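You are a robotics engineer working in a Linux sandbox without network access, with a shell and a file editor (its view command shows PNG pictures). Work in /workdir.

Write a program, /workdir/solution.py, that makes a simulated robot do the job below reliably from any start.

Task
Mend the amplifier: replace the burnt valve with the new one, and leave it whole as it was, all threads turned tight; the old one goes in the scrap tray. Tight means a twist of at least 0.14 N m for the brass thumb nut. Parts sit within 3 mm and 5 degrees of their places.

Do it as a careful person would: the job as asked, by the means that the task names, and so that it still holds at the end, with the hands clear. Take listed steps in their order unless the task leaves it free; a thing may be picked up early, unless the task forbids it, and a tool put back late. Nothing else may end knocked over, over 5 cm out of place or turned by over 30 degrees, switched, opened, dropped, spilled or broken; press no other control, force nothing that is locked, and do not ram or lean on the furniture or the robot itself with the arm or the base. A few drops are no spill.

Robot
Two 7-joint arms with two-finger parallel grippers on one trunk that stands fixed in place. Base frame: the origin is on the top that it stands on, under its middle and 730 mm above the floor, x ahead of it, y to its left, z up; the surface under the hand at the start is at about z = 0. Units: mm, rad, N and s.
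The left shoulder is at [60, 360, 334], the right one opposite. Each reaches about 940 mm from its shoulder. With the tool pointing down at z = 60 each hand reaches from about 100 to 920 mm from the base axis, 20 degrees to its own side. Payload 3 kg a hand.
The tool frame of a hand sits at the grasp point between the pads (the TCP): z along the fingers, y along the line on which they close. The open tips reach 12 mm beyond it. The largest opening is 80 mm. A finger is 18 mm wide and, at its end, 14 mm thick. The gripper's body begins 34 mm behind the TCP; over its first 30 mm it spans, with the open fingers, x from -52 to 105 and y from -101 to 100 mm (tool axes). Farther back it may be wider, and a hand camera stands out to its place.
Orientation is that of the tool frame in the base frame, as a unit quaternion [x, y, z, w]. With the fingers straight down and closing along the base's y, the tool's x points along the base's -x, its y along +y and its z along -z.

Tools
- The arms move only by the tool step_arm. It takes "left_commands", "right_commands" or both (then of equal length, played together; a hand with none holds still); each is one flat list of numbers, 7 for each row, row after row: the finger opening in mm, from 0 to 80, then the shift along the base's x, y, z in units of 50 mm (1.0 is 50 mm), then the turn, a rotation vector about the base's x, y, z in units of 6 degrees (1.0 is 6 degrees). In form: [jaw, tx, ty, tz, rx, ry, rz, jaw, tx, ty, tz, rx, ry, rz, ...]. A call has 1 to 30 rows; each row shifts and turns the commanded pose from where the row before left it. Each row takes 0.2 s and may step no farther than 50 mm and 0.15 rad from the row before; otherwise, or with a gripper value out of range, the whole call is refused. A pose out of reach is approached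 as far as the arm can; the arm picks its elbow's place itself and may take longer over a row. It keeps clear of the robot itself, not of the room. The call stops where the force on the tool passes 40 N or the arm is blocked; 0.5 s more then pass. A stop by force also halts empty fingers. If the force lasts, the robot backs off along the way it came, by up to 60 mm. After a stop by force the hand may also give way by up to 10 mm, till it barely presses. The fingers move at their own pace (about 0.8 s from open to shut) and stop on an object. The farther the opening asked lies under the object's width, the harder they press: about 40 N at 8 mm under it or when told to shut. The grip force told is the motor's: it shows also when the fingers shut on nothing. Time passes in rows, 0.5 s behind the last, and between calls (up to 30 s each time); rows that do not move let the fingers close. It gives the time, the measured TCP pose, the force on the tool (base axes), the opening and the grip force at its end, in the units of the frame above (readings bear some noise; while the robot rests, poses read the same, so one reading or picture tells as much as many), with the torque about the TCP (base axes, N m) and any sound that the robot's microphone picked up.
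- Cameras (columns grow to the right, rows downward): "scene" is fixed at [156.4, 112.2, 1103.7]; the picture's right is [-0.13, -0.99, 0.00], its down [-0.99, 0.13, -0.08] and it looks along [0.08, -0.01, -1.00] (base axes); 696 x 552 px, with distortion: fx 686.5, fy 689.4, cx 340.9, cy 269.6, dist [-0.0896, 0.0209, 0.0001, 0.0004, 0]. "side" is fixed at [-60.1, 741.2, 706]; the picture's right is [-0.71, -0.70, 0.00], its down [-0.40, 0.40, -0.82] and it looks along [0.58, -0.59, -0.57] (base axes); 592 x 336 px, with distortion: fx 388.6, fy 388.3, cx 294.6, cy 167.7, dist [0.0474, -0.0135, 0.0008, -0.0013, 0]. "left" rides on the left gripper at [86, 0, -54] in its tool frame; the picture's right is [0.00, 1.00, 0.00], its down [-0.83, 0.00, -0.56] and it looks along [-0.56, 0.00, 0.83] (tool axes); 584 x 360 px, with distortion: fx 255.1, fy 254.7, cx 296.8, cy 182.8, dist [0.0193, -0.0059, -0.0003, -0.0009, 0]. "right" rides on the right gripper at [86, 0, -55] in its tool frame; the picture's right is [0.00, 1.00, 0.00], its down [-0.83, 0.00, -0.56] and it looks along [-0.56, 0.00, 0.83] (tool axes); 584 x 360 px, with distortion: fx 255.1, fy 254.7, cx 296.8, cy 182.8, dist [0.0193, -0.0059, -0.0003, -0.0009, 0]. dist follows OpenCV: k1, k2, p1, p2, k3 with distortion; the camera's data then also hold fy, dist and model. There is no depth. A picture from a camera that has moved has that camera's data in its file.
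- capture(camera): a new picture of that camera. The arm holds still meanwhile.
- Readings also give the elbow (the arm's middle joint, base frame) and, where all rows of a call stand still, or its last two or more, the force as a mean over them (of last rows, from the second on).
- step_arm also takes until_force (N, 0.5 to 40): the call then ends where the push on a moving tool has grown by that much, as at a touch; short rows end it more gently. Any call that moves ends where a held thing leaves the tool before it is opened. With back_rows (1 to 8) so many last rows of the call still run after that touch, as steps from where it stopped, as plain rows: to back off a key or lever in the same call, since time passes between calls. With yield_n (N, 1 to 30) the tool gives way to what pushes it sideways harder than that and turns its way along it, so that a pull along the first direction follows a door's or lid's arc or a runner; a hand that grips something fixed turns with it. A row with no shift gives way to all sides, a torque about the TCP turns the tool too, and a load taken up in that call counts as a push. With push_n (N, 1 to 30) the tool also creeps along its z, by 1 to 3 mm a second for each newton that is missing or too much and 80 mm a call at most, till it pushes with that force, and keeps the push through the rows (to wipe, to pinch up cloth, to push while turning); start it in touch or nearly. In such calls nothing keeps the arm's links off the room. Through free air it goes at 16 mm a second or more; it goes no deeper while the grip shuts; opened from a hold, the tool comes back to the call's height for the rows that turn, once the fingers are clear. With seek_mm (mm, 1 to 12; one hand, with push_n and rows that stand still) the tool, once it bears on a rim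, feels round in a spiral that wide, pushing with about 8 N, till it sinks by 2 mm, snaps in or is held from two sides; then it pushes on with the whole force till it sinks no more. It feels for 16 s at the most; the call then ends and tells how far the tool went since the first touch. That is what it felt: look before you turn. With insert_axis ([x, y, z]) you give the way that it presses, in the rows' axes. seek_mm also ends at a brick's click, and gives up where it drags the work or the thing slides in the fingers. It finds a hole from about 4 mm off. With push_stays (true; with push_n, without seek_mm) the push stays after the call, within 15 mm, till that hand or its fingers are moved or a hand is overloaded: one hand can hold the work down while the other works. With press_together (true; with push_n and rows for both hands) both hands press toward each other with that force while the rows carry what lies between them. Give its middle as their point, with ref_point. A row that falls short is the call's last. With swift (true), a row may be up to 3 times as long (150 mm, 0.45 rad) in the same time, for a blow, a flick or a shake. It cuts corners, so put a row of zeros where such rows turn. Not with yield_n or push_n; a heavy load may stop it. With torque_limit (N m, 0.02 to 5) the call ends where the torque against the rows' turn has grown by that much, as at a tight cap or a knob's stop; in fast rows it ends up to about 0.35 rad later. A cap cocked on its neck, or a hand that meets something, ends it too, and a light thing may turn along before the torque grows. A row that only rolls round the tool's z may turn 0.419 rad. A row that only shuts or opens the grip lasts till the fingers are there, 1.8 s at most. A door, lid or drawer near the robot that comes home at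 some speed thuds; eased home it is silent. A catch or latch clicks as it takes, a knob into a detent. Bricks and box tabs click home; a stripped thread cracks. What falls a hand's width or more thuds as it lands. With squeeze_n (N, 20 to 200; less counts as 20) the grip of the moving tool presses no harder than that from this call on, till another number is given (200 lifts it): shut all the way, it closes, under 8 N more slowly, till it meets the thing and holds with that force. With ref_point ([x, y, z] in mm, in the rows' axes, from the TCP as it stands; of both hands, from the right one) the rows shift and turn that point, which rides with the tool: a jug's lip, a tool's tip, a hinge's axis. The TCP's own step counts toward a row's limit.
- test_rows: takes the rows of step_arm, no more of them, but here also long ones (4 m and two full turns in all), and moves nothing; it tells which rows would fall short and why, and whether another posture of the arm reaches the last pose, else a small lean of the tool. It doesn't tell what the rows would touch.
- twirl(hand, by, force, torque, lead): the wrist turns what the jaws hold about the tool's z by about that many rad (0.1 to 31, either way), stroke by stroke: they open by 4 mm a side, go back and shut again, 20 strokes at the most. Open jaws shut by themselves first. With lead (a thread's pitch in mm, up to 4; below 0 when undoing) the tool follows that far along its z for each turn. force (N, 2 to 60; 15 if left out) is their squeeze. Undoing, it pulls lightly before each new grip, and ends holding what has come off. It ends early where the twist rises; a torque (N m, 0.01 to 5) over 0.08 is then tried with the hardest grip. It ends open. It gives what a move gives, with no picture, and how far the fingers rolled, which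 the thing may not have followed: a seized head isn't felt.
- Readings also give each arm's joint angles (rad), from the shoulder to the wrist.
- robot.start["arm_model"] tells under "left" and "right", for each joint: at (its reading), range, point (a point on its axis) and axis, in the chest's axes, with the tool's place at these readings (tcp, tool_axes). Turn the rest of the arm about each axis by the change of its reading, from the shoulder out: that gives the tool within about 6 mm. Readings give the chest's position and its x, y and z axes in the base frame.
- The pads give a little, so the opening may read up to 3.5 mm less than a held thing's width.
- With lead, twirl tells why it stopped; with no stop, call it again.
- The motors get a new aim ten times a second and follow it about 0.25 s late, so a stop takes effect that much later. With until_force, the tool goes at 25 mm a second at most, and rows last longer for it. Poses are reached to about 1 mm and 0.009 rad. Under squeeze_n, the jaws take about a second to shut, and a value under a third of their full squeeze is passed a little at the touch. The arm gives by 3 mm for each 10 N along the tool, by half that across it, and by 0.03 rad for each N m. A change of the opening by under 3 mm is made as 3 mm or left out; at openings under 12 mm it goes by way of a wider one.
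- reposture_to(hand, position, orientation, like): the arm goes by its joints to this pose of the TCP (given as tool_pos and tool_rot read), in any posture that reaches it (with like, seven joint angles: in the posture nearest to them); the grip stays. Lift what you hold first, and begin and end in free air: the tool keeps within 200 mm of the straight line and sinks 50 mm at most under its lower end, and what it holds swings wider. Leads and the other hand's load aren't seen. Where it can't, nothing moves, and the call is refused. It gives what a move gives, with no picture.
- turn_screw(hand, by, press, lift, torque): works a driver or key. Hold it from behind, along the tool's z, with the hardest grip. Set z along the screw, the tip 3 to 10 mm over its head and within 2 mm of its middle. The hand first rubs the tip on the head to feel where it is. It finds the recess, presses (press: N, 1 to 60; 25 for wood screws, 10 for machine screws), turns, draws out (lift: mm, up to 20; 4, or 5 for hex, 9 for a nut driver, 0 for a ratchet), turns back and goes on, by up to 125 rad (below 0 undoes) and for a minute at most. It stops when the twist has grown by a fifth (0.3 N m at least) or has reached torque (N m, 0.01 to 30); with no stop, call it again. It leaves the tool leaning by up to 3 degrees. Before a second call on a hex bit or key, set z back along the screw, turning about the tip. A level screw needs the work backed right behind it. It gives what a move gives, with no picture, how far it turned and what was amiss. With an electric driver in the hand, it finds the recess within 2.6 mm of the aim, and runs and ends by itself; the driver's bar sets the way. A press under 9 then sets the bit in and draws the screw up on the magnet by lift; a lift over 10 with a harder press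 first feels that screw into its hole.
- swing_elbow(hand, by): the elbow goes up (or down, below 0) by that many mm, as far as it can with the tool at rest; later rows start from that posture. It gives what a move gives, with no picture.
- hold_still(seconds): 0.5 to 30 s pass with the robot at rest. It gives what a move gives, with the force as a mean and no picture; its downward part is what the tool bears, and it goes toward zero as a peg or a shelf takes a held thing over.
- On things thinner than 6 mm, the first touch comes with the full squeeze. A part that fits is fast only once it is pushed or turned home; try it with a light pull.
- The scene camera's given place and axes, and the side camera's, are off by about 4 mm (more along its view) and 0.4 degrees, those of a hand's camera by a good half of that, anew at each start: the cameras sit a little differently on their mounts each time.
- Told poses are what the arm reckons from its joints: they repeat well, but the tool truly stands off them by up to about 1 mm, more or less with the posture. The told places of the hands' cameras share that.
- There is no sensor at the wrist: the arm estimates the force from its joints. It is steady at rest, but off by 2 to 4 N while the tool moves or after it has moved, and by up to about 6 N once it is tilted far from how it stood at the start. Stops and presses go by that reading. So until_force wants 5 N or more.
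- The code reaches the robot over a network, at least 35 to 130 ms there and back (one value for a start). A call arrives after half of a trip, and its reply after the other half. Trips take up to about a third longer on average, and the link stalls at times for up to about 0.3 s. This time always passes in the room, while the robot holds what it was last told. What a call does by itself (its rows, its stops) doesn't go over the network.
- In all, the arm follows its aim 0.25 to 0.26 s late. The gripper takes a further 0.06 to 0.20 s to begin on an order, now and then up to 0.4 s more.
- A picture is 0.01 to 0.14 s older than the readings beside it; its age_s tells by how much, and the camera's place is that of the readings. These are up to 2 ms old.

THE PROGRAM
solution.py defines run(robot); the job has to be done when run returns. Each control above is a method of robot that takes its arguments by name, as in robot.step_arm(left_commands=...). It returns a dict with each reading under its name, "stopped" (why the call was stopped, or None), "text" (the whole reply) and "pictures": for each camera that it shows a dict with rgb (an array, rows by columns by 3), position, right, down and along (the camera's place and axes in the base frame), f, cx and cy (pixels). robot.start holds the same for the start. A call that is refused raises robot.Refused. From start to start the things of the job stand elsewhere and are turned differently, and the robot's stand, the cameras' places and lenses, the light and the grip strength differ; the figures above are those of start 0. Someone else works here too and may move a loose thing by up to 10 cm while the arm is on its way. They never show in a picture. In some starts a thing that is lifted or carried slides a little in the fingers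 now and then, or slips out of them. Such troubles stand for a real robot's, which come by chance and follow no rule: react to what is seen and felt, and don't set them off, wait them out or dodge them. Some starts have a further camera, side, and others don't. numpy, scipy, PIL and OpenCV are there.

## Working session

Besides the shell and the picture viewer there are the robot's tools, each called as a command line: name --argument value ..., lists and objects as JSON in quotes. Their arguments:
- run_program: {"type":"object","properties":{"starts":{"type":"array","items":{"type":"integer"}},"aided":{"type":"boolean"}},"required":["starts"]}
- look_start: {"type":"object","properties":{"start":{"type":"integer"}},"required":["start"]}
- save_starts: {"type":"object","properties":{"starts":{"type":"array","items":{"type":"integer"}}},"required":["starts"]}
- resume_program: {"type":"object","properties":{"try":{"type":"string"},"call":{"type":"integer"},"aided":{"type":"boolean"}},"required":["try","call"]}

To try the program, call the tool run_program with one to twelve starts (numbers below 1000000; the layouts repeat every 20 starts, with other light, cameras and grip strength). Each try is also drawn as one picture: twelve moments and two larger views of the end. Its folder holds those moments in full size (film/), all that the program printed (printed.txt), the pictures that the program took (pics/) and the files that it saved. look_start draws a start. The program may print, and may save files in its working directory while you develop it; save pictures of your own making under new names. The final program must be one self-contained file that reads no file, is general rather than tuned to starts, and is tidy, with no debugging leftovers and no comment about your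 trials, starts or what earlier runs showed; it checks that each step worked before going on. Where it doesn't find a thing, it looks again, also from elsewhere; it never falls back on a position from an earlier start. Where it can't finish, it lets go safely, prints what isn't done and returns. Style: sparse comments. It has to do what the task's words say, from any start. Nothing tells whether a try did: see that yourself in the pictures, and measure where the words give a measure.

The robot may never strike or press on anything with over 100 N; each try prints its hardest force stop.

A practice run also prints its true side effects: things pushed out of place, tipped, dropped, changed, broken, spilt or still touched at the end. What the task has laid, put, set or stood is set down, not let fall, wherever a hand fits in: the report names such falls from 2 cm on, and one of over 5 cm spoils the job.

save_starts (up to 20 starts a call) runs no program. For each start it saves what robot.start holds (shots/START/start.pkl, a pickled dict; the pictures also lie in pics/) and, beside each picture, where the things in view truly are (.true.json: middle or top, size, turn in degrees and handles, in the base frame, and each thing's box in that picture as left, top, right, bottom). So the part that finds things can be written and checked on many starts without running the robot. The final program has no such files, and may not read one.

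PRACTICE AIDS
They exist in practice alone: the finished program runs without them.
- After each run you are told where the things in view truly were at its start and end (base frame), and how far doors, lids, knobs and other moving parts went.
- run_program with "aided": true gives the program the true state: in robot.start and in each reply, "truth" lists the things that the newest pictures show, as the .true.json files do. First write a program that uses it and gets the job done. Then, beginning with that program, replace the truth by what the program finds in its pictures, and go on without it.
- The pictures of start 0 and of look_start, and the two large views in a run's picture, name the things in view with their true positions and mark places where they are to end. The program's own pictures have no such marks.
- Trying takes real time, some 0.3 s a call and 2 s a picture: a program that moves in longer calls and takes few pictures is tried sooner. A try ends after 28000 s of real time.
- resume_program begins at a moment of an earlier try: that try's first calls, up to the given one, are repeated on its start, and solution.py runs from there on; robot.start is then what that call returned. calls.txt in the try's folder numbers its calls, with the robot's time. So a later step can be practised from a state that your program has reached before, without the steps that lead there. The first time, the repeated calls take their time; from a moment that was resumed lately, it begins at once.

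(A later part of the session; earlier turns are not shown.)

run_program --starts '[1024,1025,1026,1027,1028,1029,1030,1031,1032,1033,1034,1035]'

```text
start 1024: the program ran to its end; ended at 801 s after 535 calls; force stops 1, the hardest at 42 N; side effects: none; picture: runs/070_start1024/film.png
truly, at the start (base frame, mm): valve cage middle [352.0, 75.0, 117.0], turned -90.0 degrees; new valve middle [268.0, 166.0, 25.0], turned -68.0 degrees; output valve middle [352.0, 75.0, 93.0], turned -90.0 degrees; rectifier valve middle [352.0, 19.0, 90.0], turned -90.0 degrees; valve shield middle [352.0, 131.0, 98.0], turned -90.0 degrees; brass thumb nut middle [352.0, 199.0, 70.0], turned -90.0 degrees; brass thumb nut middle [352.0, -49.0, 70.0], turned -90.0 degrees; scrap tray top [439.0, -215.0, 14.0], turned -90.0 degrees; scrap tray middle [439.0, -215.0, 24.0], turned -90.0 degrees; leaflet middle [604.0, 75.0, 143.0], turned -90.0 degrees
truly, at the end (base frame, mm): valve cage middle [353.0, 74.0, 117.0], turned -90.0 degrees; new valve middle [353.0, 131.0, 88.0], turned -90.0 degrees; output valve middle [353.0, 75.0, 93.0], turned -90.0 degrees; rectifier valve middle [353.0, 19.0, 90.0], turned -90.0 degrees; valve shield middle [352.0, 131.0, 98.0], turned -90.0 degrees; brass thumb nut middle [352.0, 199.0, 70.0], turned 61.0 degrees; brass thumb nut middle [353.0, -49.0, 70.0], turned 138.0 degrees; burnt valve middle [428.0, -214.0, 28.0], turned -156.0 degrees; scrap tray top [440.0, -215.0, 14.0], turned -90.0 degrees
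Setback in trying to plug the new valve in: the new valve has slid in the fingers.

start 1025: the program ran to its end; ended at 733 s after 492 calls; force stops 0; side effects: none; picture: runs/070_start1025/film.png
truly, at the start (base frame, mm): valve cage middle [352.0, 75.0, 117.0], turned -90.0 degrees; new valve middle [255.0, 154.0, 25.0], turned 155.0 degrees; output valve middle [352.0, 75.0, 93.0], turned -90.0 degrees; rectifier valve middle [352.0, 19.0, 90.0], turned -90.0 degrees; valve shield middle [352.0, 131.0, 98.0], turned -90.0 degrees; brass thumb nut middle [352.0, 199.0, 70.0], turned -90.0 degrees; brass thumb nut middle [352.0, -49.0, 70.0], turned -90.0 degrees; scrap tray top [439.0, -215.0, 14.0], turned -90.0 degrees; leaflet middle [604.0, 75.0, 143.0], turned -90.0 degrees; amplifier chassis middle [385.0, 75.0, 66.0], turned -90.0 degrees; blue job board middle [440.0, 75.0, 13.0], turned -90.0 degrees
truly, at the end (base frame, mm): valve cage middle [354.0, 75.0, 117.0], turned -90.0 degrees; new valve middle [353.0, 131.0, 88.0], turned -90.0 degrees; output valve middle [353.0, 75.0, 93.0], turned -90.0 degrees; rectifier valve middle [353.0, 19.0, 90.0], turned -90.0 degrees; valve shield middle [353.0, 131.0, 98.0], turned -90.0 degrees; brass thumb nut middle [353.0, 199.0, 70.0], turned 70.0 degrees; brass thumb nut middle [352.0, -49.0, 70.0], turned -170.0 degrees; burnt valve middle [437.0, -220.0, 28.0], turned -157.0 degrees; scrap tray top [440.0, -215.0, 14.0], turned -90.0 degrees

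start 1026: the program ran to its end; ended at 803 s after 513 calls; force stops 0; side effects: none; picture: runs/070_start1026/film.png
truly, at the start (base frame, mm): valve cage middle [352.0, 25.0, 117.0], turned -90.0 degrees; new valve middle [262.0, 155.0, 25.0], turned 53.0 degrees; output valve middle [352.0, 25.0, 93.0], turned -90.0 degrees; rectifier valve middle [352.0, -31.0, 90.0], turned -90.0 degrees; valve shield middle [352.0, 81.0, 98.0], turned -90.0 degrees; brass thumb nut middle [352.0, 149.0, 70.0], turned -90.0 degrees; brass thumb nut middle [352.0, -99.0, 70.0], turned -90.0 degrees; scrap tray top [439.0, -265.0, 14.0], turned -90.0 degrees; leaflet middle [604.0, 25.0, 143.0], turned -90.0 degrees; amplifier chassis middle [385.0, 25.0, 66.0], turned -90.0 degrees; scrap tray middle [439.0, -265.0, 24.0], turned -90.0 degrees
truly, at the end (base frame, mm): valve cage middle [352.0, 25.0, 117.0], turned -90.0 degrees; new valve middle [353.0, 81.0, 88.0], turned -90.0 degrees; output valve middle [352.0, 25.0, 93.0], turned -90.0 degrees; rectifier valve middle [352.0, -31.0, 90.0], turned -90.0 degrees; valve shield middle [352.0, 81.0, 98.0], turned -89.0 degrees; brass thumb nut middle [353.0, 149.0, 70.0], turned 38.0 degrees; brass thumb nut middle [352.0, -99.0, 70.0], turned -136.0 degrees; burnt valve middle [430.0, -265.0, 28.0], turned -159.0 degrees; scrap tray top [440.0, -265.0, 14.0], turned -90.0 degrees
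Setback in trying to put on the cage: a part slipped out of the hand.
Setback in trying to put on the cage: a part slipped out of the hand.

start 1027: the program ran to its end; ended at 721 s after 486 calls; force stops 0; side effects: none; picture: runs/070_start1027/film.png
truly, at the start (base frame, mm): valve cage middle [352.0, 75.0, 117.0], turned -90.0 degrees; new valve middle [386.0, 324.0, 25.0], turned -87.0 degrees; output valve middle [352.0, 75.0, 93.0], turned -90.0 degrees; rectifier valve middle [352.0, 19.0, 90.0], turned -90.0 degrees; valve shield middle [352.0, 131.0, 98.0], turned -90.0 degrees; brass thumb nut middle [352.0, 199.0, 70.0], turned -90.0 degrees; brass thumb nut middle [352.0, -49.0, 70.0], turned -90.0 degrees; scrap tray top [439.0, -215.0, 14.0], turned -90.0 degrees; leaflet middle [604.0, 75.0, 143.0], turned -90.0 degrees; amplifier chassis middle [385.0, 75.0, 66.0], turned -90.0 degrees; scrap tray middle [439.0, -215.0, 24.0], turned -90.0 degrees
truly, at the end (base frame, mm): valve cage middle [353.0, 74.0, 117.0], turned -90.0 degrees; new valve middle [353.0, 131.0, 87.0], turned -89.0 degrees; output valve middle [352.0, 75.0, 93.0], turned -90.0 degrees; rectifier valve middle [352.0, 19.0, 90.0], turned -90.0 degrees; valve shield middle [352.0, 131.0, 98.0], turned -89.0 degrees; brass thumb nut middle [353.0, 199.0, 70.0], turned 146.0 degrees; brass thumb nut middle [352.0, -49.0, 70.0], turned -168.0 degrees; burnt valve middle [428.0, -211.0, 28.0], turned -158.0 degrees; scrap tray top [439.0, -215.0, 14.0], turned -90.0 degrees

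start 1028: the program ran to its end; ended at 848 s after 538 calls; force stops 0; side effects: none; picture: runs/070_start1028/film.png
truly, at the start (base frame, mm): valve cage middle [352.0, 25.0, 117.0], turned -90.0 degrees; new valve middle [358.0, 267.0, 25.0], turned -133.0 degrees; output valve middle [352.0, 25.0, 93.0], turned -90.0 degrees; rectifier valve middle [352.0, -31.0, 90.0], turned -90.0 degrees; valve shield middle [352.0, 81.0, 98.0], turned -90.0 degrees; brass thumb nut middle [352.0, 149.0, 70.0], turned -90.0 degrees; brass thumb nut middle [352.0, -99.0, 70.0], turned -90.0 degrees; scrap tray top [439.0, -265.0, 14.0], turned -90.0 degrees; leaflet middle [604.0, 25.0, 143.0], turned -90.0 degrees; scrap tray middle [439.0, -265.0, 24.0], turned -90.0 degrees; amplifier chassis middle [385.0, 25.0, 66.0], turned -90.0 degrees; blue job board middle [440.0, 25.0, 13.0], turned -90.0 degrees
truly, at the end (base frame, mm): valve cage middle [353.0, 24.0, 117.0], turned -90.0 degrees; new valve middle [353.0, 81.0, 87.0], turned -89.0 degrees; output valve middle [353.0, 25.0, 93.0], turned -90.0 degrees; rectifier valve middle [353.0, -31.0, 90.0], turned -90.0 degrees; valve shield middle [353.0, 81.0, 98.0], turned -90.0 degrees; brass thumb nut middle [353.0, 149.0, 70.0], turned -89.0 degrees; brass thumb nut middle [353.0, -99.0, 70.0], turned -168.0 degrees; burnt valve middle [431.0, -264.0, 28.0], turned -152.0 degrees; scrap tray top [439.0, -265.0, 14.0], turned -90.0 degrees
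Setback in trying to put on the cage: a part slipped out of the hand.

start 1029: the program ran to its end; ended at 714 s after 466 calls; force stops 0; side effects: none; picture: runs/070_start1029/film.png
truly, at the start (base frame, mm): valve cage middle [352.0, 125.0, 117.0], turned -90.0 degrees; new valve middle [338.0, 370.0, 25.0], turned 54.0 degrees; output valve middle [352.0, 125.0, 93.0], turned -90.0 degrees; rectifier valve middle [352.0, 69.0, 90.0], turned -90.0 degrees; valve shield middle [352.0, 181.0, 98.0], turned -90.0 degrees; brass thumb nut middle [352.0, 249.0, 70.0], turned -90.0 degrees; brass thumb nut middle [352.0, 1.0, 70.0], turned -90.0 degrees; scrap tray top [439.0, -165.0, 14.0], turned -90.0 degrees; leaflet middle [604.0, 125.0, 143.0], turned -90.0 degrees; amplifier chassis middle [385.0, 125.0, 66.0], turned -90.0 degrees; blue job board middle [440.0, 125.0, 13.0], turned -90.0 degrees; scrap tray middle [439.0, -165.0, 24.0], turned -90.0 degrees
truly, at the end (base frame, mm): valve cage middle [353.0, 125.0, 117.0], turned -90.0 degrees; new valve middle [353.0, 181.0, 87.0], turned -90.0 degrees; output valve middle [353.0, 125.0, 93.0], turned -90.0 degrees; rectifier valve middle [353.0, 69.0, 90.0], turned -90.0 degrees; valve shield middle [353.0, 181.0, 98.0], turned -90.0 degrees; brass thumb nut middle [353.0, 249.0, 70.0], turned 54.0 degrees; brass thumb nut middle [353.0, 1.0, 70.0], turned 42.0 degrees; burnt valve middle [441.0, -173.0, 28.0], turned -157.0 degrees; scrap tray top [440.0, -165.0, 14.0], turned -90.0 degrees

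start 1030: the program ran to its end; ended at 756 s after 493 calls; force stops 0; side effects: none; picture: runs/070_start1030/film.png
truly, at the start (base frame, mm): valve cage middle [352.0, 75.0, 117.0], turned -90.0 degrees; new valve middle [373.0, 374.0, 25.0], turned -60.0 degrees; output valve middle [352.0, 75.0, 93.0], turned -90.0 degrees; rectifier valve middle [352.0, 19.0, 90.0], turned -90.0 degrees; valve shield middle [352.0, 131.0, 98.0], turned -90.0 degrees; brass thumb nut middle [352.0, 199.0, 70.0], turned -90.0 degrees; brass thumb nut middle [352.0, -49.0, 70.0], turned -90.0 degrees; scrap tray top [439.0, -215.0, 14.0], turned -90.0 degrees; leaflet middle [604.0, 75.0, 143.0], turned -90.0 degrees; scrap tray middle [439.0, -215.0, 24.0], turned -90.0 degrees; amplifier chassis middle [385.0, 75.0, 66.0], turned -90.0 degrees; blue job board middle [440.0, 75.0, 13.0], turned -90.0 degrees
truly, at the end (base frame, mm): valve cage middle [353.0, 76.0, 117.0], turned -90.0 degrees; new valve middle [353.0, 131.0, 88.0], turned -90.0 degrees; output valve middle [353.0, 75.0, 93.0], turned -90.0 degrees; rectifier valve middle [353.0, 19.0, 90.0], turned -90.0 degrees; valve shield middle [353.0, 131.0, 98.0], turned -90.0 degrees; brass thumb nut middle [353.0, 199.0, 70.0], turned -5.0 degrees; brass thumb nut middle [353.0, -49.0, 70.0], turned 106.0 degrees; burnt valve middle [432.0, -212.0, 28.0], turned -152.0 degrees; scrap tray top [439.0, -215.0, 14.0], turned -90.0 degrees

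start 1031: the program ran to its end; ended at 730 s after 490 calls; force stops 0; side effects: none; picture: runs/070_start1031/film.png
truly, at the start (base frame, mm): valve cage middle [352.0, 75.0, 117.0], turned -90.0 degrees; new valve middle [337.0, 367.0, 25.0], turned 105.0 degrees; output valve middle [352.0, 75.0, 93.0], turned -90.0 degrees; rectifier valve middle [352.0, 19.0, 90.0], turned -90.0 degrees; valve shield middle [352.0, 131.0, 98.0], turned -90.0 degrees; brass thumb nut middle [352.0, 199.0, 70.0], turned -90.0 degrees; brass thumb nut middle [352.0, -49.0, 70.0], turned -90.0 degrees; scrap tray top [439.0, -215.0, 14.0], turned -90.0 degrees; amplifier chassis middle [385.0, 75.0, 66.0], turned -90.0 degrees; leaflet middle [604.0, 75.0, 143.0], turned -90.0 degrees; blue job board middle [440.0, 75.0, 13.0], turned -90.0 degrees; scrap tray middle [439.0, -215.0, 24.0], turned -90.0 degrees
truly, at the end (base frame, mm): valve cage middle [353.0, 74.0, 117.0], turned -90.0 degrees; new valve middle [352.0, 131.0, 88.0], turned -90.0 degrees; output valve middle [352.0, 75.0, 93.0], turned -90.0 degrees; rectifier valve middle [352.0, 19.0, 90.0], turned -90.0 degrees; valve shield middle [352.0, 131.0, 98.0], turned -90.0 degrees; brass thumb nut middle [352.0, 199.0, 70.0], turned -65.0 degrees; brass thumb nut middle [353.0, -49.0, 70.0], turned -78.0 degrees; burnt valve middle [436.0, -220.0, 28.0], turned -156.0 degrees; scrap tray top [440.0, -215.0, 14.0], turned -90.0 degrees

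start 1032: the program ran to its end; ended at 763 s after 503 calls; force stops 0; side effects: none; picture: runs/070_start1032/film.png
truly, at the start (base frame, mm): valve cage middle [352.0, 75.0, 117.0], turned -90.0 degrees; new valve middle [253.0, 147.0, 25.0], turned -111.0 degrees; output valve middle [352.0, 75.0, 93.0], turned -90.0 degrees; rectifier valve middle [352.0, 19.0, 90.0], turned -90.0 degrees; valve shield middle [352.0, 131.0, 98.0], turned -90.0 degrees; brass thumb nut middle [352.0, 199.0, 70.0], turned -90.0 degrees; brass thumb nut middle [352.0, -49.0, 70.0], turned -90.0 degrees; scrap tray top [439.0, -215.0, 14.0], turned -90.0 degrees; leaflet middle [604.0, 75.0, 143.0], turned -90.0 degrees; amplifier chassis middle [385.0, 75.0, 66.0], turned -90.0 degrees; scrap tray middle [439.0, -215.0, 24.0], turned -90.0 degrees; blue job board middle [440.0, 75.0, 13.0], turned -90.0 degrees
truly, at the end (base frame, mm): valve cage middle [353.0, 74.0, 117.0], turned -90.0 degrees; new valve middle [352.0, 130.0, 88.0], turned -89.0 degrees; output valve middle [352.0, 74.0, 93.0], turned -90.0 degrees; rectifier valve middle [352.0, 18.0, 90.0], turned -90.0 degrees; valve shield middle [352.0, 130.0, 98.0], turned -89.0 degrees; brass thumb nut middle [352.0, 198.0, 70.0], turned 84.0 degrees; brass thumb nut middle [353.0, -50.0, 70.0], turned -20.0 degrees; burnt valve middle [438.0, -221.0, 28.0], turned -159.0 degrees; scrap tray top [440.0, -215.0, 14.0], turned -90.0 degrees

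start 1033: the program ran to its end; ended at 773 s after 511 calls; force stops 0; side effects: none; picture: runs/070_start1033/film.png
truly, at the start (base frame, mm): valve cage middle [352.0, 75.0, 117.0], turned -90.0 degrees; new valve middle [297.0, 283.0, 25.0], turned 60.0 degrees; output valve middle [352.0, 75.0, 93.0], turned -90.0 degrees; rectifier valve middle [352.0, 19.0, 90.0], turned -90.0 degrees; valve shield middle [352.0, 131.0, 98.0], turned -90.0 degrees; brass thumb nut middle [352.0, 199.0, 70.0], turned -90.0 degrees; brass thumb nut middle [352.0, -49.0, 70.0], turned -90.0 degrees; scrap tray top [439.0, -215.0, 14.0], turned -90.0 degrees; leaflet middle [604.0, 75.0, 143.0], turned -90.0 degrees; scrap tray middle [439.0, -215.0, 24.0], turned -90.0 degrees; amplifier chassis middle [385.0, 75.0, 66.0], turned -90.0 degrees; blue job board middle [440.0, 75.0, 13.0], turned -90.0 degrees
truly, at the end (base frame, mm): valve cage middle [353.0, 75.0, 117.0], turned -90.0 degrees; new valve middle [352.0, 131.0, 87.0], turned -90.0 degrees; output valve middle [352.0, 75.0, 93.0], turned -90.0 degrees; rectifier valve middle [352.0, 19.0, 90.0], turned -90.0 degrees; valve shield middle [352.0, 131.0, 98.0], turned -90.0 degrees; brass thumb nut middle [352.0, 199.0, 70.0], turned 18.0 degrees; brass thumb nut middle [352.0, -49.0, 70.0], turned -71.0 degrees; burnt valve middle [432.0, -217.0, 28.0], turned -153.0 degrees; scrap tray top [440.0, -215.0, 14.0], turned -90.0 degrees
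Setback in trying to plug the new valve in: the new valve has moved.

start 1034: the program ran to its end; ended at 702 s after 479 calls; force stops 0; side effects: none; picture: runs/070_start1034/film.png
truly, at the start (base frame, mm): valve cage middle [352.0, 75.0, 117.0], turned -90.0 degrees; new valve middle [356.0, 353.0, 25.0], turned 150.0 degrees; output valve middle [352.0, 75.0, 93.0], turned -90.0 degrees; rectifier valve middle [352.0, 19.0, 90.0], turned -90.0 degrees; valve shield middle [352.0, 131.0, 98.0], turned -90.0 degrees; brass thumb nut middle [352.0, 199.0, 70.0], turned -90.0 degrees; brass thumb nut middle [353.0, -49.0, 70.0], turned -90.0 degrees; scrap tray top [440.0, -215.0, 14.0], turned -90.0 degrees; scrap tray middle [440.0, -215.0, 24.0], turned -90.0 degrees; leaflet middle [604.0, 75.0, 143.0], turned -90.0 degrees
truly, at the end (base frame, mm): valve cage middle [354.0, 75.0, 117.0], turned -90.0 degrees; new valve middle [353.0, 131.0, 87.0], turned -89.0 degrees; output valve middle [353.0, 75.0, 93.0], turned -90.0 degrees; rectifier valve middle [353.0, 19.0, 90.0], turned -90.0 degrees; valve shield middle [353.0, 131.0, 98.0], turned -90.0 degrees; brass thumb nut middle [353.0, 199.0, 70.0], turned 72.0 degrees; brass thumb nut middle [353.0, -49.0, 70.0], turned -137.0 degrees; burnt valve middle [436.0, -216.0, 28.0], turned -153.0 degrees; scrap tray top [440.0, -215.0, 14.0], turned -90.0 degrees

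start 1035: the program ran to its end; ended at 771 s after 512 calls; force stops 0; side effects: none; picture: runs/070_start1035/film.png
truly, at the start (base frame, mm): valve cage middle [352.0, 75.0, 117.0], turned -90.0 degrees; new valve middle [432.0, 372.0, 25.0], turned -25.0 degrees; output valve middle [352.0, 75.0, 93.0], turned -90.0 degrees; rectifier valve middle [352.0, 19.0, 90.0], turned -90.0 degrees; valve shield middle [352.0, 131.0, 98.0], turned -90.0 degrees; brass thumb nut middle [352.0, 199.0, 70.0], turned -90.0 degrees; brass thumb nut middle [352.0, -49.0, 70.0], turned -90.0 degrees; scrap tray top [439.0, -215.0, 14.0], turned -90.0 degrees; leaflet middle [604.0, 75.0, 143.0], turned -90.0 degrees; scrap tray middle [439.0, -215.0, 24.0], turned -90.0 degrees; amplifier chassis middle [385.0, 75.0, 66.0], turned -90.0 degrees; blue job board middle [440.0, 75.0, 13.0], turned -90.0 degrees
truly, at the end (base frame, mm): valve cage middle [352.0, 75.0, 117.0], turned -90.0 degrees; new valve middle [353.0, 131.0, 88.0], turned -90.0 degrees; output valve middle [353.0, 75.0, 93.0], turned -90.0 degrees; rectifier valve middle [353.0, 19.0, 90.0], turned -90.0 degrees; valve shield middle [353.0, 131.0, 98.0], turned -91.0 degrees; brass thumb nut middle [353.0, 199.0, 70.0], turned 27.0 degrees; brass thumb nut middle [353.0, -49.0, 70.0], turned 102.0 degrees; burnt valve middle [436.0, -222.0, 28.0], turned -155.0 degrees; scrap tray top [440.0, -215.0, 14.0], turned -90.0 degrees
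Setback in trying to plug the new valve in: the new valve has moved.
```

View /workdir/runs/070_start1024/film.png

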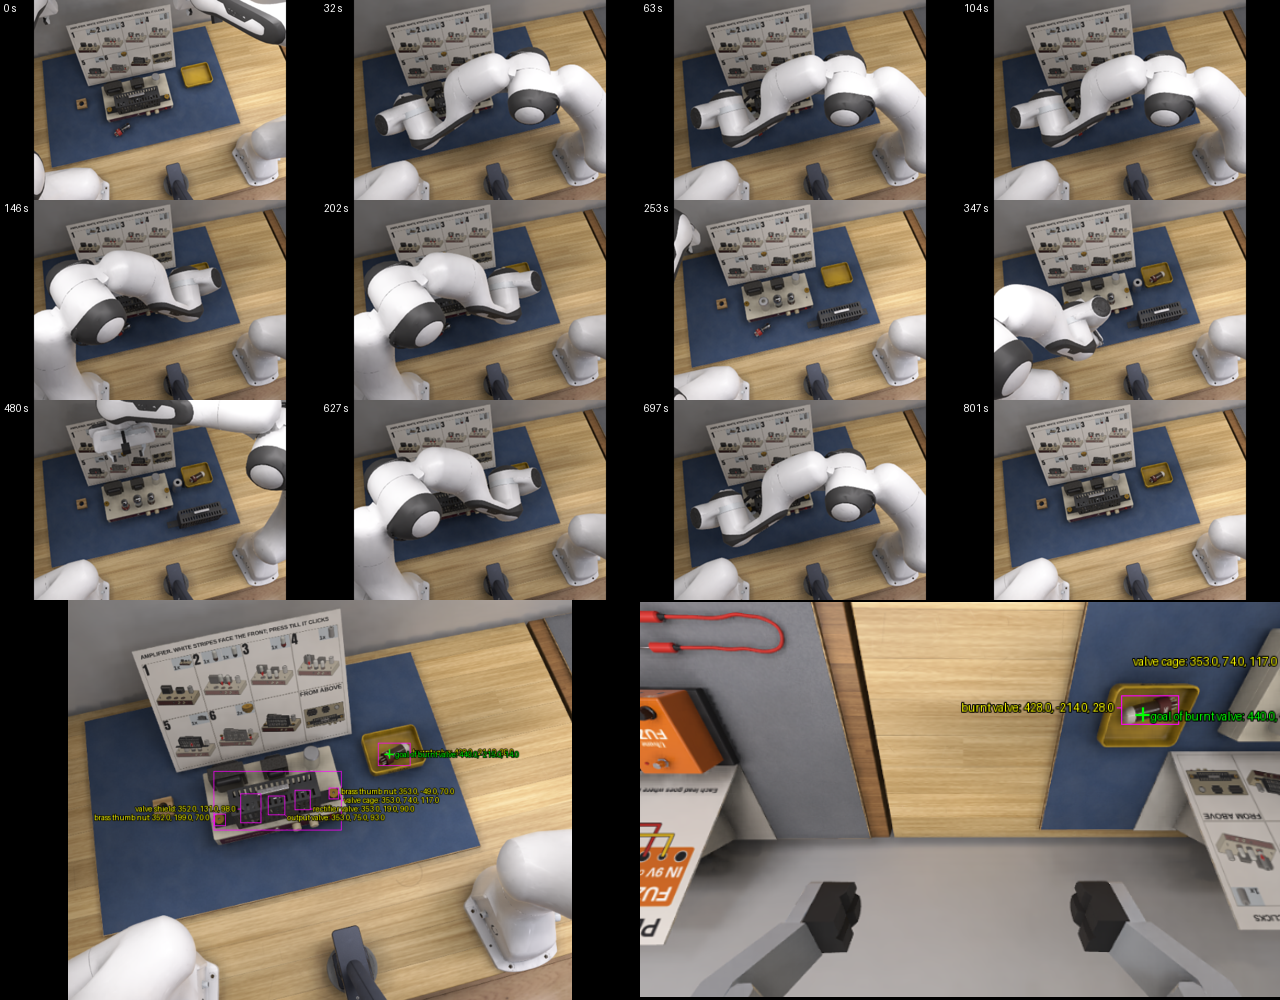

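View /workdir/runs/070_start1026/film.png

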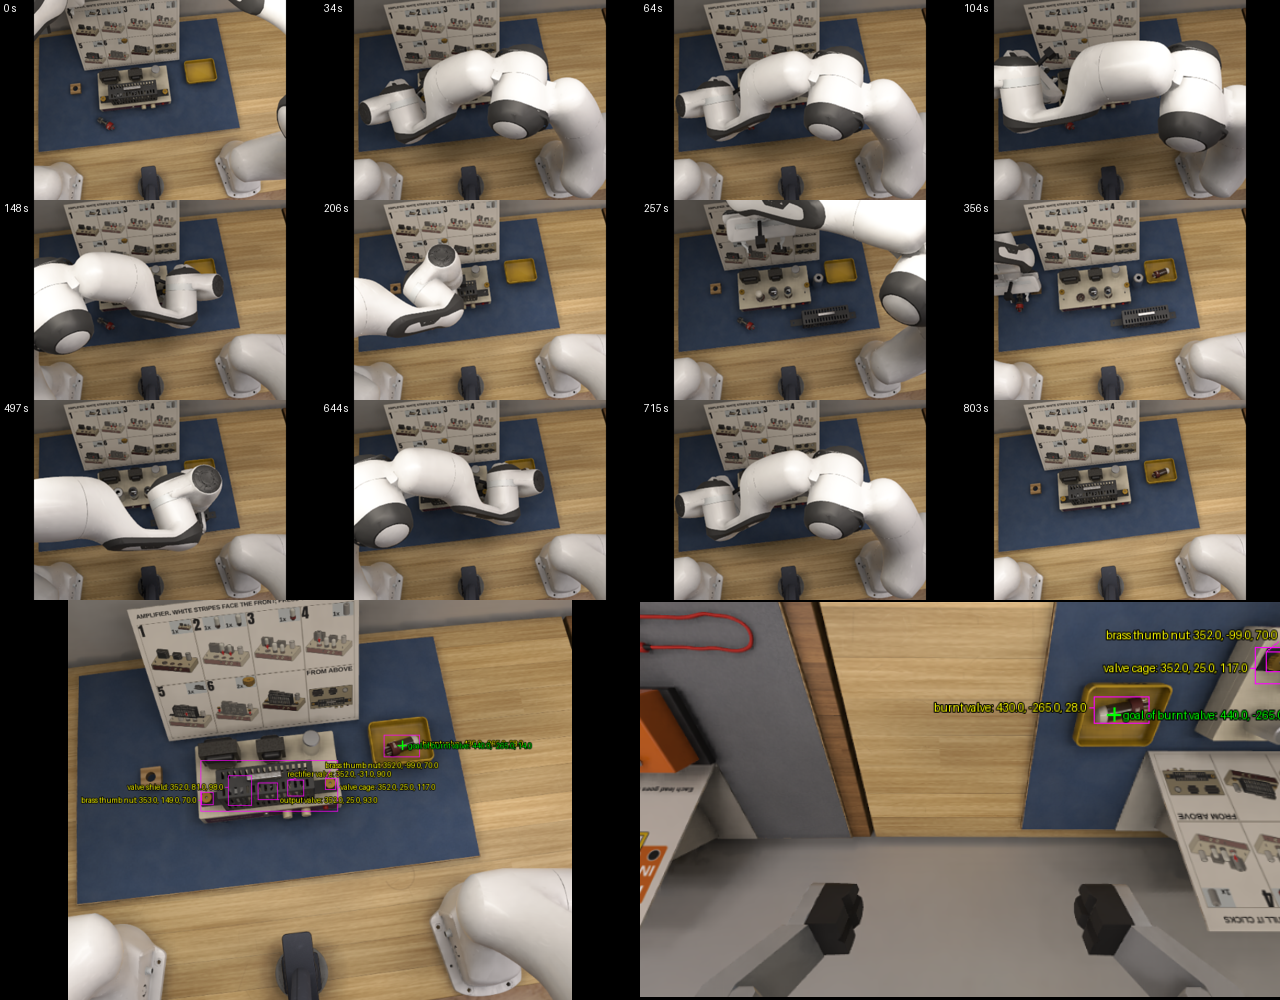

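```bash
cd /workdir; ls runs/070_start1024 | head; ls runs/070_start1024/pics | wc -l; grep -v "step_arm$\|capture$" runs/070_start1024/calls.txt | head -20; echo; grep -v "step_arm$\|capture$" runs/070_start1026/calls.txt | head -20
```

```text
calls.txt
film
film.png
pics
printed.txt
solution.py
118
207 322.9 s reposture_to
221 340.9 s test_rows
327 473.6 s reposture_to

186 294.2 s reposture_to
200 315.3 s test_rows
273 419.7 s reposture_to
```

run_program --starts '[1036,1037,1038,1039,1040,1041,1042,1043,1044,1045,1046,1047]'

```text
start 1036: the program ran to its end; ended at 762 s after 484 calls; force stops 0; side effects: none; picture: runs/071_start1036/film.png
truly, at the start (base frame, mm): valve cage middle [352.0, 75.0, 117.0], turned -90.0 degrees; new valve middle [392.0, 295.0, 25.0], turned 93.0 degrees; output valve middle [352.0, 75.0, 93.0], turned -90.0 degrees; rectifier valve middle [352.0, 19.0, 90.0], turned -90.0 degrees; valve shield middle [352.0, 131.0, 98.0], turned -90.0 degrees; brass thumb nut middle [352.0, 199.0, 70.0], turned -90.0 degrees; brass thumb nut middle [352.0, -49.0, 70.0], turned -90.0 degrees; scrap tray top [439.0, -215.0, 14.0], turned -90.0 degrees; leaflet middle [604.0, 75.0, 143.0], turned -90.0 degrees; amplifier chassis middle [385.0, 75.0, 66.0], turned -90.0 degrees; scrap tray middle [439.0, -215.0, 24.0], turned -90.0 degrees; blue job board middle [440.0, 75.0, 13.0], turned -90.0 degrees
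truly, at the end (base frame, mm): valve cage middle [353.0, 76.0, 117.0], turned -90.0 degrees; new valve middle [353.0, 131.0, 88.0], turned -90.0 degrees; output valve middle [352.0, 75.0, 93.0], turned -90.0 degrees; rectifier valve middle [352.0, 19.0, 90.0], turned -90.0 degrees; valve shield middle [353.0, 131.0, 98.0], turned -90.0 degrees; brass thumb nut middle [353.0, 199.0, 70.0], turned -125.0 degrees; brass thumb nut middle [352.0, -49.0, 70.0], turned -167.0 degrees; burnt valve middle [436.0, -226.0, 28.0], turned -158.0 degrees; scrap tray top [440.0, -215.0, 14.0], turned -90.0 degrees

start 1037: the program ran to its end; ended at 946 s after 593 calls; force stops 2, the hardest at 40 N; side effects: none; picture: runs/071_start1037/film.png
truly, at the start (base frame, mm): valve cage middle [352.0, 125.0, 117.0], turned -90.0 degrees; new valve middle [410.0, 442.0, 25.0], turned 84.0 degrees; output valve middle [352.0, 125.0, 93.0], turned -90.0 degrees; rectifier valve middle [352.0, 69.0, 90.0], turned -90.0 degrees; valve shield middle [352.0, 181.0, 98.0], turned -90.0 degrees; brass thumb nut middle [352.0, 249.0, 70.0], turned -90.0 degrees; brass thumb nut middle [352.0, 1.0, 70.0], turned -90.0 degrees; scrap tray top [439.0, -165.0, 14.0], turned -90.0 degrees; amplifier chassis middle [385.0, 125.0, 66.0], turned -90.0 degrees; leaflet middle [604.0, 125.0, 143.0], turned -90.0 degrees; blue job board middle [440.0, 125.0, 13.0], turned -90.0 degrees; scrap tray middle [439.0, -165.0, 24.0], turned -90.0 degrees
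truly, at the end (base frame, mm): valve cage middle [352.0, 126.0, 117.0], turned -90.0 degrees; new valve middle [352.0, 182.0, 88.0], turned -90.0 degrees; output valve middle [352.0, 126.0, 93.0], turned -90.0 degrees; rectifier valve middle [351.0, 70.0, 90.0], turned -90.0 degrees; valve shield middle [352.0, 182.0, 98.0], turned -91.0 degrees; brass thumb nut middle [353.0, 250.0, 70.0], turned -96.0 degrees; brass thumb nut middle [351.0, 2.0, 70.0], turned -87.0 degrees; burnt valve middle [424.0, -157.0, 28.0], turned -159.0 degrees; scrap tray top [440.0, -165.0, 14.0], turned -90.0 degrees
Setback in trying to screw on the right nut: the left arm was stopped.
Setback in trying to screw on the right nut: the left arm was stopped.

start 1038: the program ran to its end; ended at 759 s after 507 calls; force stops 0; side effects: none; picture: runs/071_start1038/film.png
truly, at the start (base frame, mm): valve cage middle [352.0, 125.0, 117.0], turned -90.0 degrees; new valve middle [376.0, 413.0, 25.0], turned -143.0 degrees; output valve middle [352.0, 125.0, 93.0], turned -90.0 degrees; rectifier valve middle [352.0, 69.0, 90.0], turned -90.0 degrees; valve shield middle [352.0, 181.0, 98.0], turned -90.0 degrees; brass thumb nut middle [352.0, 249.0, 70.0], turned -90.0 degrees; brass thumb nut middle [352.0, 1.0, 70.0], turned -90.0 degrees; scrap tray top [439.0, -165.0, 14.0], turned -90.0 degrees; leaflet middle [604.0, 125.0, 143.0], turned -90.0 degrees; scrap tray middle [439.0, -165.0, 24.0], turned -90.0 degrees; amplifier chassis middle [385.0, 125.0, 66.0], turned -90.0 degrees
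truly, at the end (base frame, mm): valve cage middle [352.0, 124.0, 117.0], turned -90.0 degrees; new valve middle [353.0, 181.0, 88.0], turned -90.0 degrees; output valve middle [353.0, 125.0, 93.0], turned -90.0 degrees; rectifier valve middle [353.0, 69.0, 90.0], turned -90.0 degrees; valve shield middle [353.0, 181.0, 98.0], turned -90.0 degrees; brass thumb nut middle [352.0, 249.0, 70.0], turned -12.0 degrees; brass thumb nut middle [353.0, 1.0, 70.0], turned 71.0 degrees; burnt valve middle [434.0, -167.0, 28.0], turned -156.0 degrees; scrap tray top [439.0, -165.0, 14.0], turned -90.0 degrees

start 1039: the program ran to its end; ended at 812 s after 544 calls; force stops 0; side effects: none; picture: runs/071_start1039/film.png
truly, at the start (base frame, mm): valve cage middle [352.0, 75.0, 117.0], turned -90.0 degrees; new valve middle [341.0, 285.0, 25.0], turned 145.0 degrees; output valve middle [352.0, 75.0, 93.0], turned -90.0 degrees; rectifier valve middle [352.0, 19.0, 90.0], turned -90.0 degrees; valve shield middle [352.0, 131.0, 98.0], turned -90.0 degrees; brass thumb nut middle [352.0, 199.0, 70.0], turned -90.0 degrees; brass thumb nut middle [352.0, -49.0, 70.0], turned -90.0 degrees; scrap tray top [439.0, -215.0, 14.0], turned -90.0 degrees; leaflet middle [604.0, 75.0, 143.0], turned -90.0 degrees; scrap tray middle [439.0, -215.0, 24.0], turned -90.0 degrees; amplifier chassis middle [385.0, 75.0, 66.0], turned -90.0 degrees
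truly, at the end (base frame, mm): valve cage middle [352.0, 74.0, 117.0], turned -90.0 degrees; new valve middle [353.0, 131.0, 88.0], turned -90.0 degrees; output valve middle [352.0, 75.0, 93.0], turned -90.0 degrees; rectifier valve middle [352.0, 19.0, 90.0], turned -90.0 degrees; valve shield middle [352.0, 131.0, 98.0], turned -90.0 degrees; brass thumb nut middle [352.0, 199.0, 70.0], turned -36.0 degrees; brass thumb nut middle [352.0, -49.0, 70.0], turned -43.0 degrees; burnt valve middle [431.0, -211.0, 28.0], turned -153.0 degrees; scrap tray top [439.0, -215.0, 14.0], turned -90.0 degrees
Setback in trying to plug the new valve in: the new valve has moved.

start 1040: the program ran to its end; ended at 744 s after 492 calls; force stops 0; side effects: none; picture: runs/071_start1040/film.png
truly, at the start (base frame, mm): valve cage middle [352.0, 125.0, 117.0], turned -90.0 degrees; new valve middle [389.0, 397.0, 25.0], turned -123.0 degrees; output valve middle [352.0, 125.0, 93.0], turned -90.0 degrees; rectifier valve middle [352.0, 69.0, 90.0], turned -90.0 degrees; valve shield middle [352.0, 181.0, 98.0], turned -90.0 degrees; brass thumb nut middle [352.0, 249.0, 70.0], turned -90.0 degrees; brass thumb nut middle [352.0, 1.0, 70.0], turned -90.0 degrees; scrap tray top [439.0, -165.0, 14.0], turned -90.0 degrees; amplifier chassis middle [385.0, 125.0, 66.0], turned -90.0 degrees; leaflet middle [604.0, 125.0, 143.0], turned -90.0 degrees
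truly, at the end (base frame, mm): valve cage middle [353.0, 124.0, 117.0], turned -90.0 degrees; new valve middle [353.0, 181.0, 89.0], turned -89.0 degrees; output valve middle [353.0, 125.0, 93.0], turned -90.0 degrees; rectifier valve middle [353.0, 69.0, 90.0], turned -90.0 degrees; valve shield middle [353.0, 181.0, 98.0], turned -90.0 degrees; brass thumb nut middle [353.0, 249.0, 70.0], turned 173.0 degrees; brass thumb nut middle [353.0, 1.0, 70.0], turned 5.0 degrees; burnt valve middle [431.0, -164.0, 28.0], turned -153.0 degrees; scrap tray top [440.0, -165.0, 14.0], turned -90.0 degrees
Setback in trying to put on the cage: a part slipped out of the hand.

start 1041: the program ran to its end; ended at 791 s after 526 calls; force stops 0; side effects: none; picture: runs/071_start1041/film.png
truly, at the start (base frame, mm): valve cage middle [352.0, 75.0, 117.0], turned -90.0 degrees; new valve middle [261.0, 184.0, 25.0], turned -173.0 degrees; output valve middle [352.0, 75.0, 93.0], turned -90.0 degrees; rectifier valve middle [352.0, 19.0, 90.0], turned -90.0 degrees; valve shield middle [352.0, 131.0, 98.0], turned -90.0 degrees; brass thumb nut middle [352.0, 199.0, 70.0], turned -90.0 degrees; brass thumb nut middle [352.0, -49.0, 70.0], turned -90.0 degrees; scrap tray top [439.0, -215.0, 14.0], turned -90.0 degrees; scrap tray middle [439.0, -215.0, 24.0], turned -90.0 degrees; leaflet middle [604.0, 75.0, 143.0], turned -90.0 degrees; amplifier chassis middle [385.0, 75.0, 66.0], turned -90.0 degrees
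truly, at the end (base frame, mm): valve cage middle [353.0, 75.0, 117.0], turned -90.0 degrees; new valve middle [353.0, 131.0, 87.0], turned -90.0 degrees; output valve middle [353.0, 75.0, 93.0], turned -90.0 degrees; rectifier valve middle [353.0, 19.0, 90.0], turned -90.0 degrees; valve shield middle [353.0, 131.0, 98.0], turned -90.0 degrees; brass thumb nut middle [353.0, 199.0, 70.0], turned 178.0 degrees; brass thumb nut middle [353.0, -49.0, 70.0], turned -132.0 degrees; burnt valve middle [432.0, -214.0, 28.0], turned -156.0 degrees; scrap tray top [439.0, -215.0, 14.0], turned -90.0 degrees
Setback in trying to take off the cage: a part slipped out of the hand.

start 1042: the program ran to its end; ended at 770 s after 492 calls; force stops 0; side effects: none; picture: runs/071_start1042/film.png
truly, at the start (base frame, mm): valve cage middle [352.0, 75.0, 117.0], turned -90.0 degrees; new valve middle [353.0, 257.0, 25.0], turned -56.0 degrees; output valve middle [352.0, 75.0, 93.0], turned -90.0 degrees; rectifier valve middle [352.0, 19.0, 90.0], turned -90.0 degrees; valve shield middle [352.0, 131.0, 98.0], turned -90.0 degrees; brass thumb nut middle [352.0, 199.0, 70.0], turned -90.0 degrees; brass thumb nut middle [352.0, -49.0, 70.0], turned -90.0 degrees; scrap tray top [439.0, -215.0, 14.0], turned -90.0 degrees; scrap tray middle [439.0, -215.0, 24.0], turned -90.0 degrees; leaflet middle [604.0, 75.0, 143.0], turned -90.0 degrees
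truly, at the end (base frame, mm): valve cage middle [353.0, 76.0, 117.0], turned -90.0 degrees; new valve middle [353.0, 131.0, 87.0], turned -89.0 degrees; output valve middle [353.0, 75.0, 93.0], turned -90.0 degrees; rectifier valve middle [353.0, 19.0, 90.0], turned -90.0 degrees; valve shield middle [353.0, 131.0, 98.0], turned -90.0 degrees; brass thumb nut middle [353.0, 199.0, 70.0], turned -153.0 degrees; brass thumb nut middle [353.0, -49.0, 70.0], turned -131.0 degrees; burnt valve middle [440.0, -213.0, 29.0], turned -72.0 degrees; scrap tray top [440.0, -215.0, 14.0], turned -90.0 degrees

start 1043: the program ran to its end; ended at 757 s after 486 calls; force stops 0; side effects: none; picture: runs/071_start1043/film.png
truly, at the start (base frame, mm): valve cage middle [352.0, 25.0, 117.0], turned -90.0 degrees; new valve middle [391.0, 294.0, 25.0], turned 89.0 degrees; output valve middle [352.0, 25.0, 93.0], turned -90.0 degrees; rectifier valve middle [352.0, -31.0, 90.0], turned -90.0 degrees; valve shield middle [352.0, 81.0, 98.0], turned -90.0 degrees; brass thumb nut middle [352.0, 149.0, 70.0], turned -90.0 degrees; brass thumb nut middle [352.0, -99.0, 70.0], turned -90.0 degrees; scrap tray top [439.0, -265.0, 14.0], turned -90.0 degrees; scrap tray middle [439.0, -265.0, 24.0], turned -90.0 degrees; leaflet middle [604.0, 25.0, 143.0], turned -90.0 degrees
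truly, at the end (base frame, mm): valve cage middle [353.0, 24.0, 117.0], turned -90.0 degrees; new valve middle [353.0, 81.0, 87.0], turned -90.0 degrees; output valve middle [353.0, 25.0, 93.0], turned -90.0 degrees; rectifier valve middle [352.0, -31.0, 90.0], turned -90.0 degrees; valve shield middle [353.0, 81.0, 98.0], turned -90.0 degrees; brass thumb nut middle [353.0, 149.0, 70.0], turned 142.0 degrees; brass thumb nut middle [352.0, -99.0, 70.0], turned 68.0 degrees; burnt valve middle [430.0, -262.0, 28.0], turned -153.0 degrees; scrap tray top [440.0, -265.0, 14.0], turned -90.0 degrees

start 1044: the program ran to its end; ended at 961 s after 586 calls; force stops 0; side effects: none; picture: runs/071_start1044/film.png
truly, at the start (base frame, mm): valve cage middle [352.0, 75.0, 117.0], turned -90.0 degrees; new valve middle [268.0, 166.0, 25.0], turned -68.0 degrees; output valve middle [352.0, 75.0, 93.0], turned -90.0 degrees; rectifier valve middle [352.0, 19.0, 90.0], turned -90.0 degrees; valve shield middle [352.0, 131.0, 98.0], turned -90.0 degrees; brass thumb nut middle [352.0, 199.0, 70.0], turned -90.0 degrees; brass thumb nut middle [352.0, -49.0, 70.0], turned -90.0 degrees; scrap tray top [439.0, -215.0, 14.0], turned -90.0 degrees; leaflet middle [604.0, 75.0, 143.0], turned -90.0 degrees; scrap tray middle [439.0, -215.0, 24.0], turned -90.0 degrees; amplifier chassis middle [385.0, 75.0, 66.0], turned -90.0 degrees
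truly, at the end (base frame, mm): valve cage middle [353.0, 74.0, 117.0], turned -90.0 degrees; new valve middle [353.0, 131.0, 87.0], turned -90.0 degrees; output valve middle [353.0, 75.0, 93.0], turned -90.0 degrees; rectifier valve middle [353.0, 19.0, 90.0], turned -90.0 degrees; valve shield middle [353.0, 131.0, 98.0], turned -90.0 degrees; brass thumb nut middle [353.0, 199.0, 70.0], turned 6.0 degrees; brass thumb nut middle [353.0, -49.0, 70.0], turned -89.0 degrees; burnt valve middle [434.0, -220.0, 28.0], turned -154.0 degrees; scrap tray top [440.0, -215.0, 14.0], turned -90.0 degrees
Setback in trying to plug the new valve in: the new valve doesn't go into its socket.

start 1045: the program ran to its end; ended at 730 s after 483 calls; force stops 0; side effects: none; picture: runs/071_start1045/film.png
truly, at the start (base frame, mm): valve cage middle [352.0, 75.0, 117.0], turned -90.0 degrees; new valve middle [255.0, 154.0, 25.0], turned 155.0 degrees; output valve middle [352.0, 75.0, 93.0], turned -90.0 degrees; rectifier valve middle [352.0, 19.0, 90.0], turned -90.0 degrees; valve shield middle [352.0, 131.0, 98.0], turned -90.0 degrees; brass thumb nut middle [352.0, 199.0, 70.0], turned -90.0 degrees; brass thumb nut middle [352.0, -49.0, 70.0], turned -90.0 degrees; scrap tray top [439.0, -215.0, 14.0], turned -90.0 degrees; scrap tray middle [439.0, -215.0, 24.0], turned -90.0 degrees; leaflet middle [604.0, 75.0, 143.0], turned -90.0 degrees; amplifier chassis middle [385.0, 75.0, 66.0], turned -90.0 degrees
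truly, at the end (base frame, mm): valve cage middle [353.0, 75.0, 117.0], turned -90.0 degrees; new valve middle [352.0, 131.0, 87.0], turned -89.0 degrees; output valve middle [352.0, 75.0, 93.0], turned -90.0 degrees; rectifier valve middle [352.0, 19.0, 90.0], turned -90.0 degrees; valve shield middle [352.0, 131.0, 98.0], turned -90.0 degrees; brass thumb nut middle [352.0, 199.0, 70.0], turned -54.0 degrees; brass thumb nut middle [352.0, -49.0, 70.0], turned 45.0 degrees; burnt valve middle [435.0, -219.0, 28.0], turned -155.0 degrees; scrap tray top [439.0, -215.0, 14.0], turned -90.0 degrees

start 1046: the program ran to its end; ended at 740 s after 501 calls; force stops 0; side effects: none; picture: runs/071_start1046/film.png
truly, at the start (base frame, mm): valve cage middle [352.0, 25.0, 117.0], turned -90.0 degrees; new valve middle [262.0, 155.0, 25.0], turned 53.0 degrees; output valve middle [352.0, 25.0, 93.0], turned -90.0 degrees; rectifier valve middle [352.0, -31.0, 90.0], turned -90.0 degrees; valve shield middle [352.0, 81.0, 98.0], turned -90.0 degrees; brass thumb nut middle [352.0, 149.0, 70.0], turned -90.0 degrees; brass thumb nut middle [352.0, -99.0, 70.0], turned -90.0 degrees; scrap tray top [439.0, -265.0, 14.0], turned -90.0 degrees; scrap tray middle [439.0, -265.0, 24.0], turned -90.0 degrees; leaflet middle [604.0, 25.0, 143.0], turned -90.0 degrees; amplifier chassis middle [385.0, 25.0, 66.0], turned -90.0 degrees; blue job board middle [440.0, 25.0, 13.0], turned -90.0 degrees
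truly, at the end (base frame, mm): valve cage middle [353.0, 25.0, 117.0], turned -90.0 degrees; new valve middle [353.0, 81.0, 87.0], turned -90.0 degrees; output valve middle [353.0, 25.0, 93.0], turned -90.0 degrees; rectifier valve middle [353.0, -31.0, 90.0], turned -90.0 degrees; valve shield middle [353.0, 81.0, 98.0], turned -90.0 degrees; brass thumb nut middle [353.0, 149.0, 70.0], turned -111.0 degrees; brass thumb nut middle [353.0, -99.0, 70.0], turned -108.0 degrees; burnt valve middle [427.0, -269.0, 28.0], turned -157.0 degrees; scrap tray top [440.0, -265.0, 14.0], turned -90.0 degrees

start 1047: the program ran to its end; ended at 767 s after 512 calls; force stops 0; side effects: none; picture: runs/071_start1047/film.png
truly, at the start (base frame, mm): valve cage middle [352.0, 75.0, 117.0], turned -90.0 degrees; new valve middle [386.0, 324.0, 25.0], turned -87.0 degrees; output valve middle [352.0, 75.0, 93.0], turned -90.0 degrees; rectifier valve middle [352.0, 19.0, 90.0], turned -90.0 degrees; valve shield middle [352.0, 131.0, 98.0], turned -90.0 degrees; brass thumb nut middle [352.0, 199.0, 70.0], turned -90.0 degrees; brass thumb nut middle [352.0, -49.0, 70.0], turned -90.0 degrees; scrap tray top [439.0, -215.0, 14.0], turned -90.0 degrees; leaflet middle [604.0, 75.0, 143.0], turned -90.0 degrees; scrap tray middle [439.0, -215.0, 24.0], turned -90.0 degrees; amplifier chassis middle [385.0, 75.0, 66.0], turned -90.0 degrees; blue job board middle [440.0, 75.0, 13.0], turned -90.0 degrees
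truly, at the end (base frame, mm): valve cage middle [353.0, 76.0, 117.0], turned -90.0 degrees; new valve middle [353.0, 131.0, 88.0], turned -90.0 degrees; output valve middle [352.0, 75.0, 93.0], turned -90.0 degrees; rectifier valve middle [352.0, 19.0, 90.0], turned -90.0 degrees; valve shield middle [352.0, 131.0, 98.0], turned -90.0 degrees; brass thumb nut middle [353.0, 199.0, 70.0], turned 58.0 degrees; brass thumb nut middle [352.0, -49.0, 70.0], turned 142.0 degrees; burnt valve middle [429.0, -211.0, 28.0], turned -151.0 degrees; scrap tray top [439.0, -215.0, 14.0], turned -90.0 degrees
Setback in trying to put on the cage: a part slipped out of the hand.
Setback in trying to put on the cage: a part slipped out of the hand.
```

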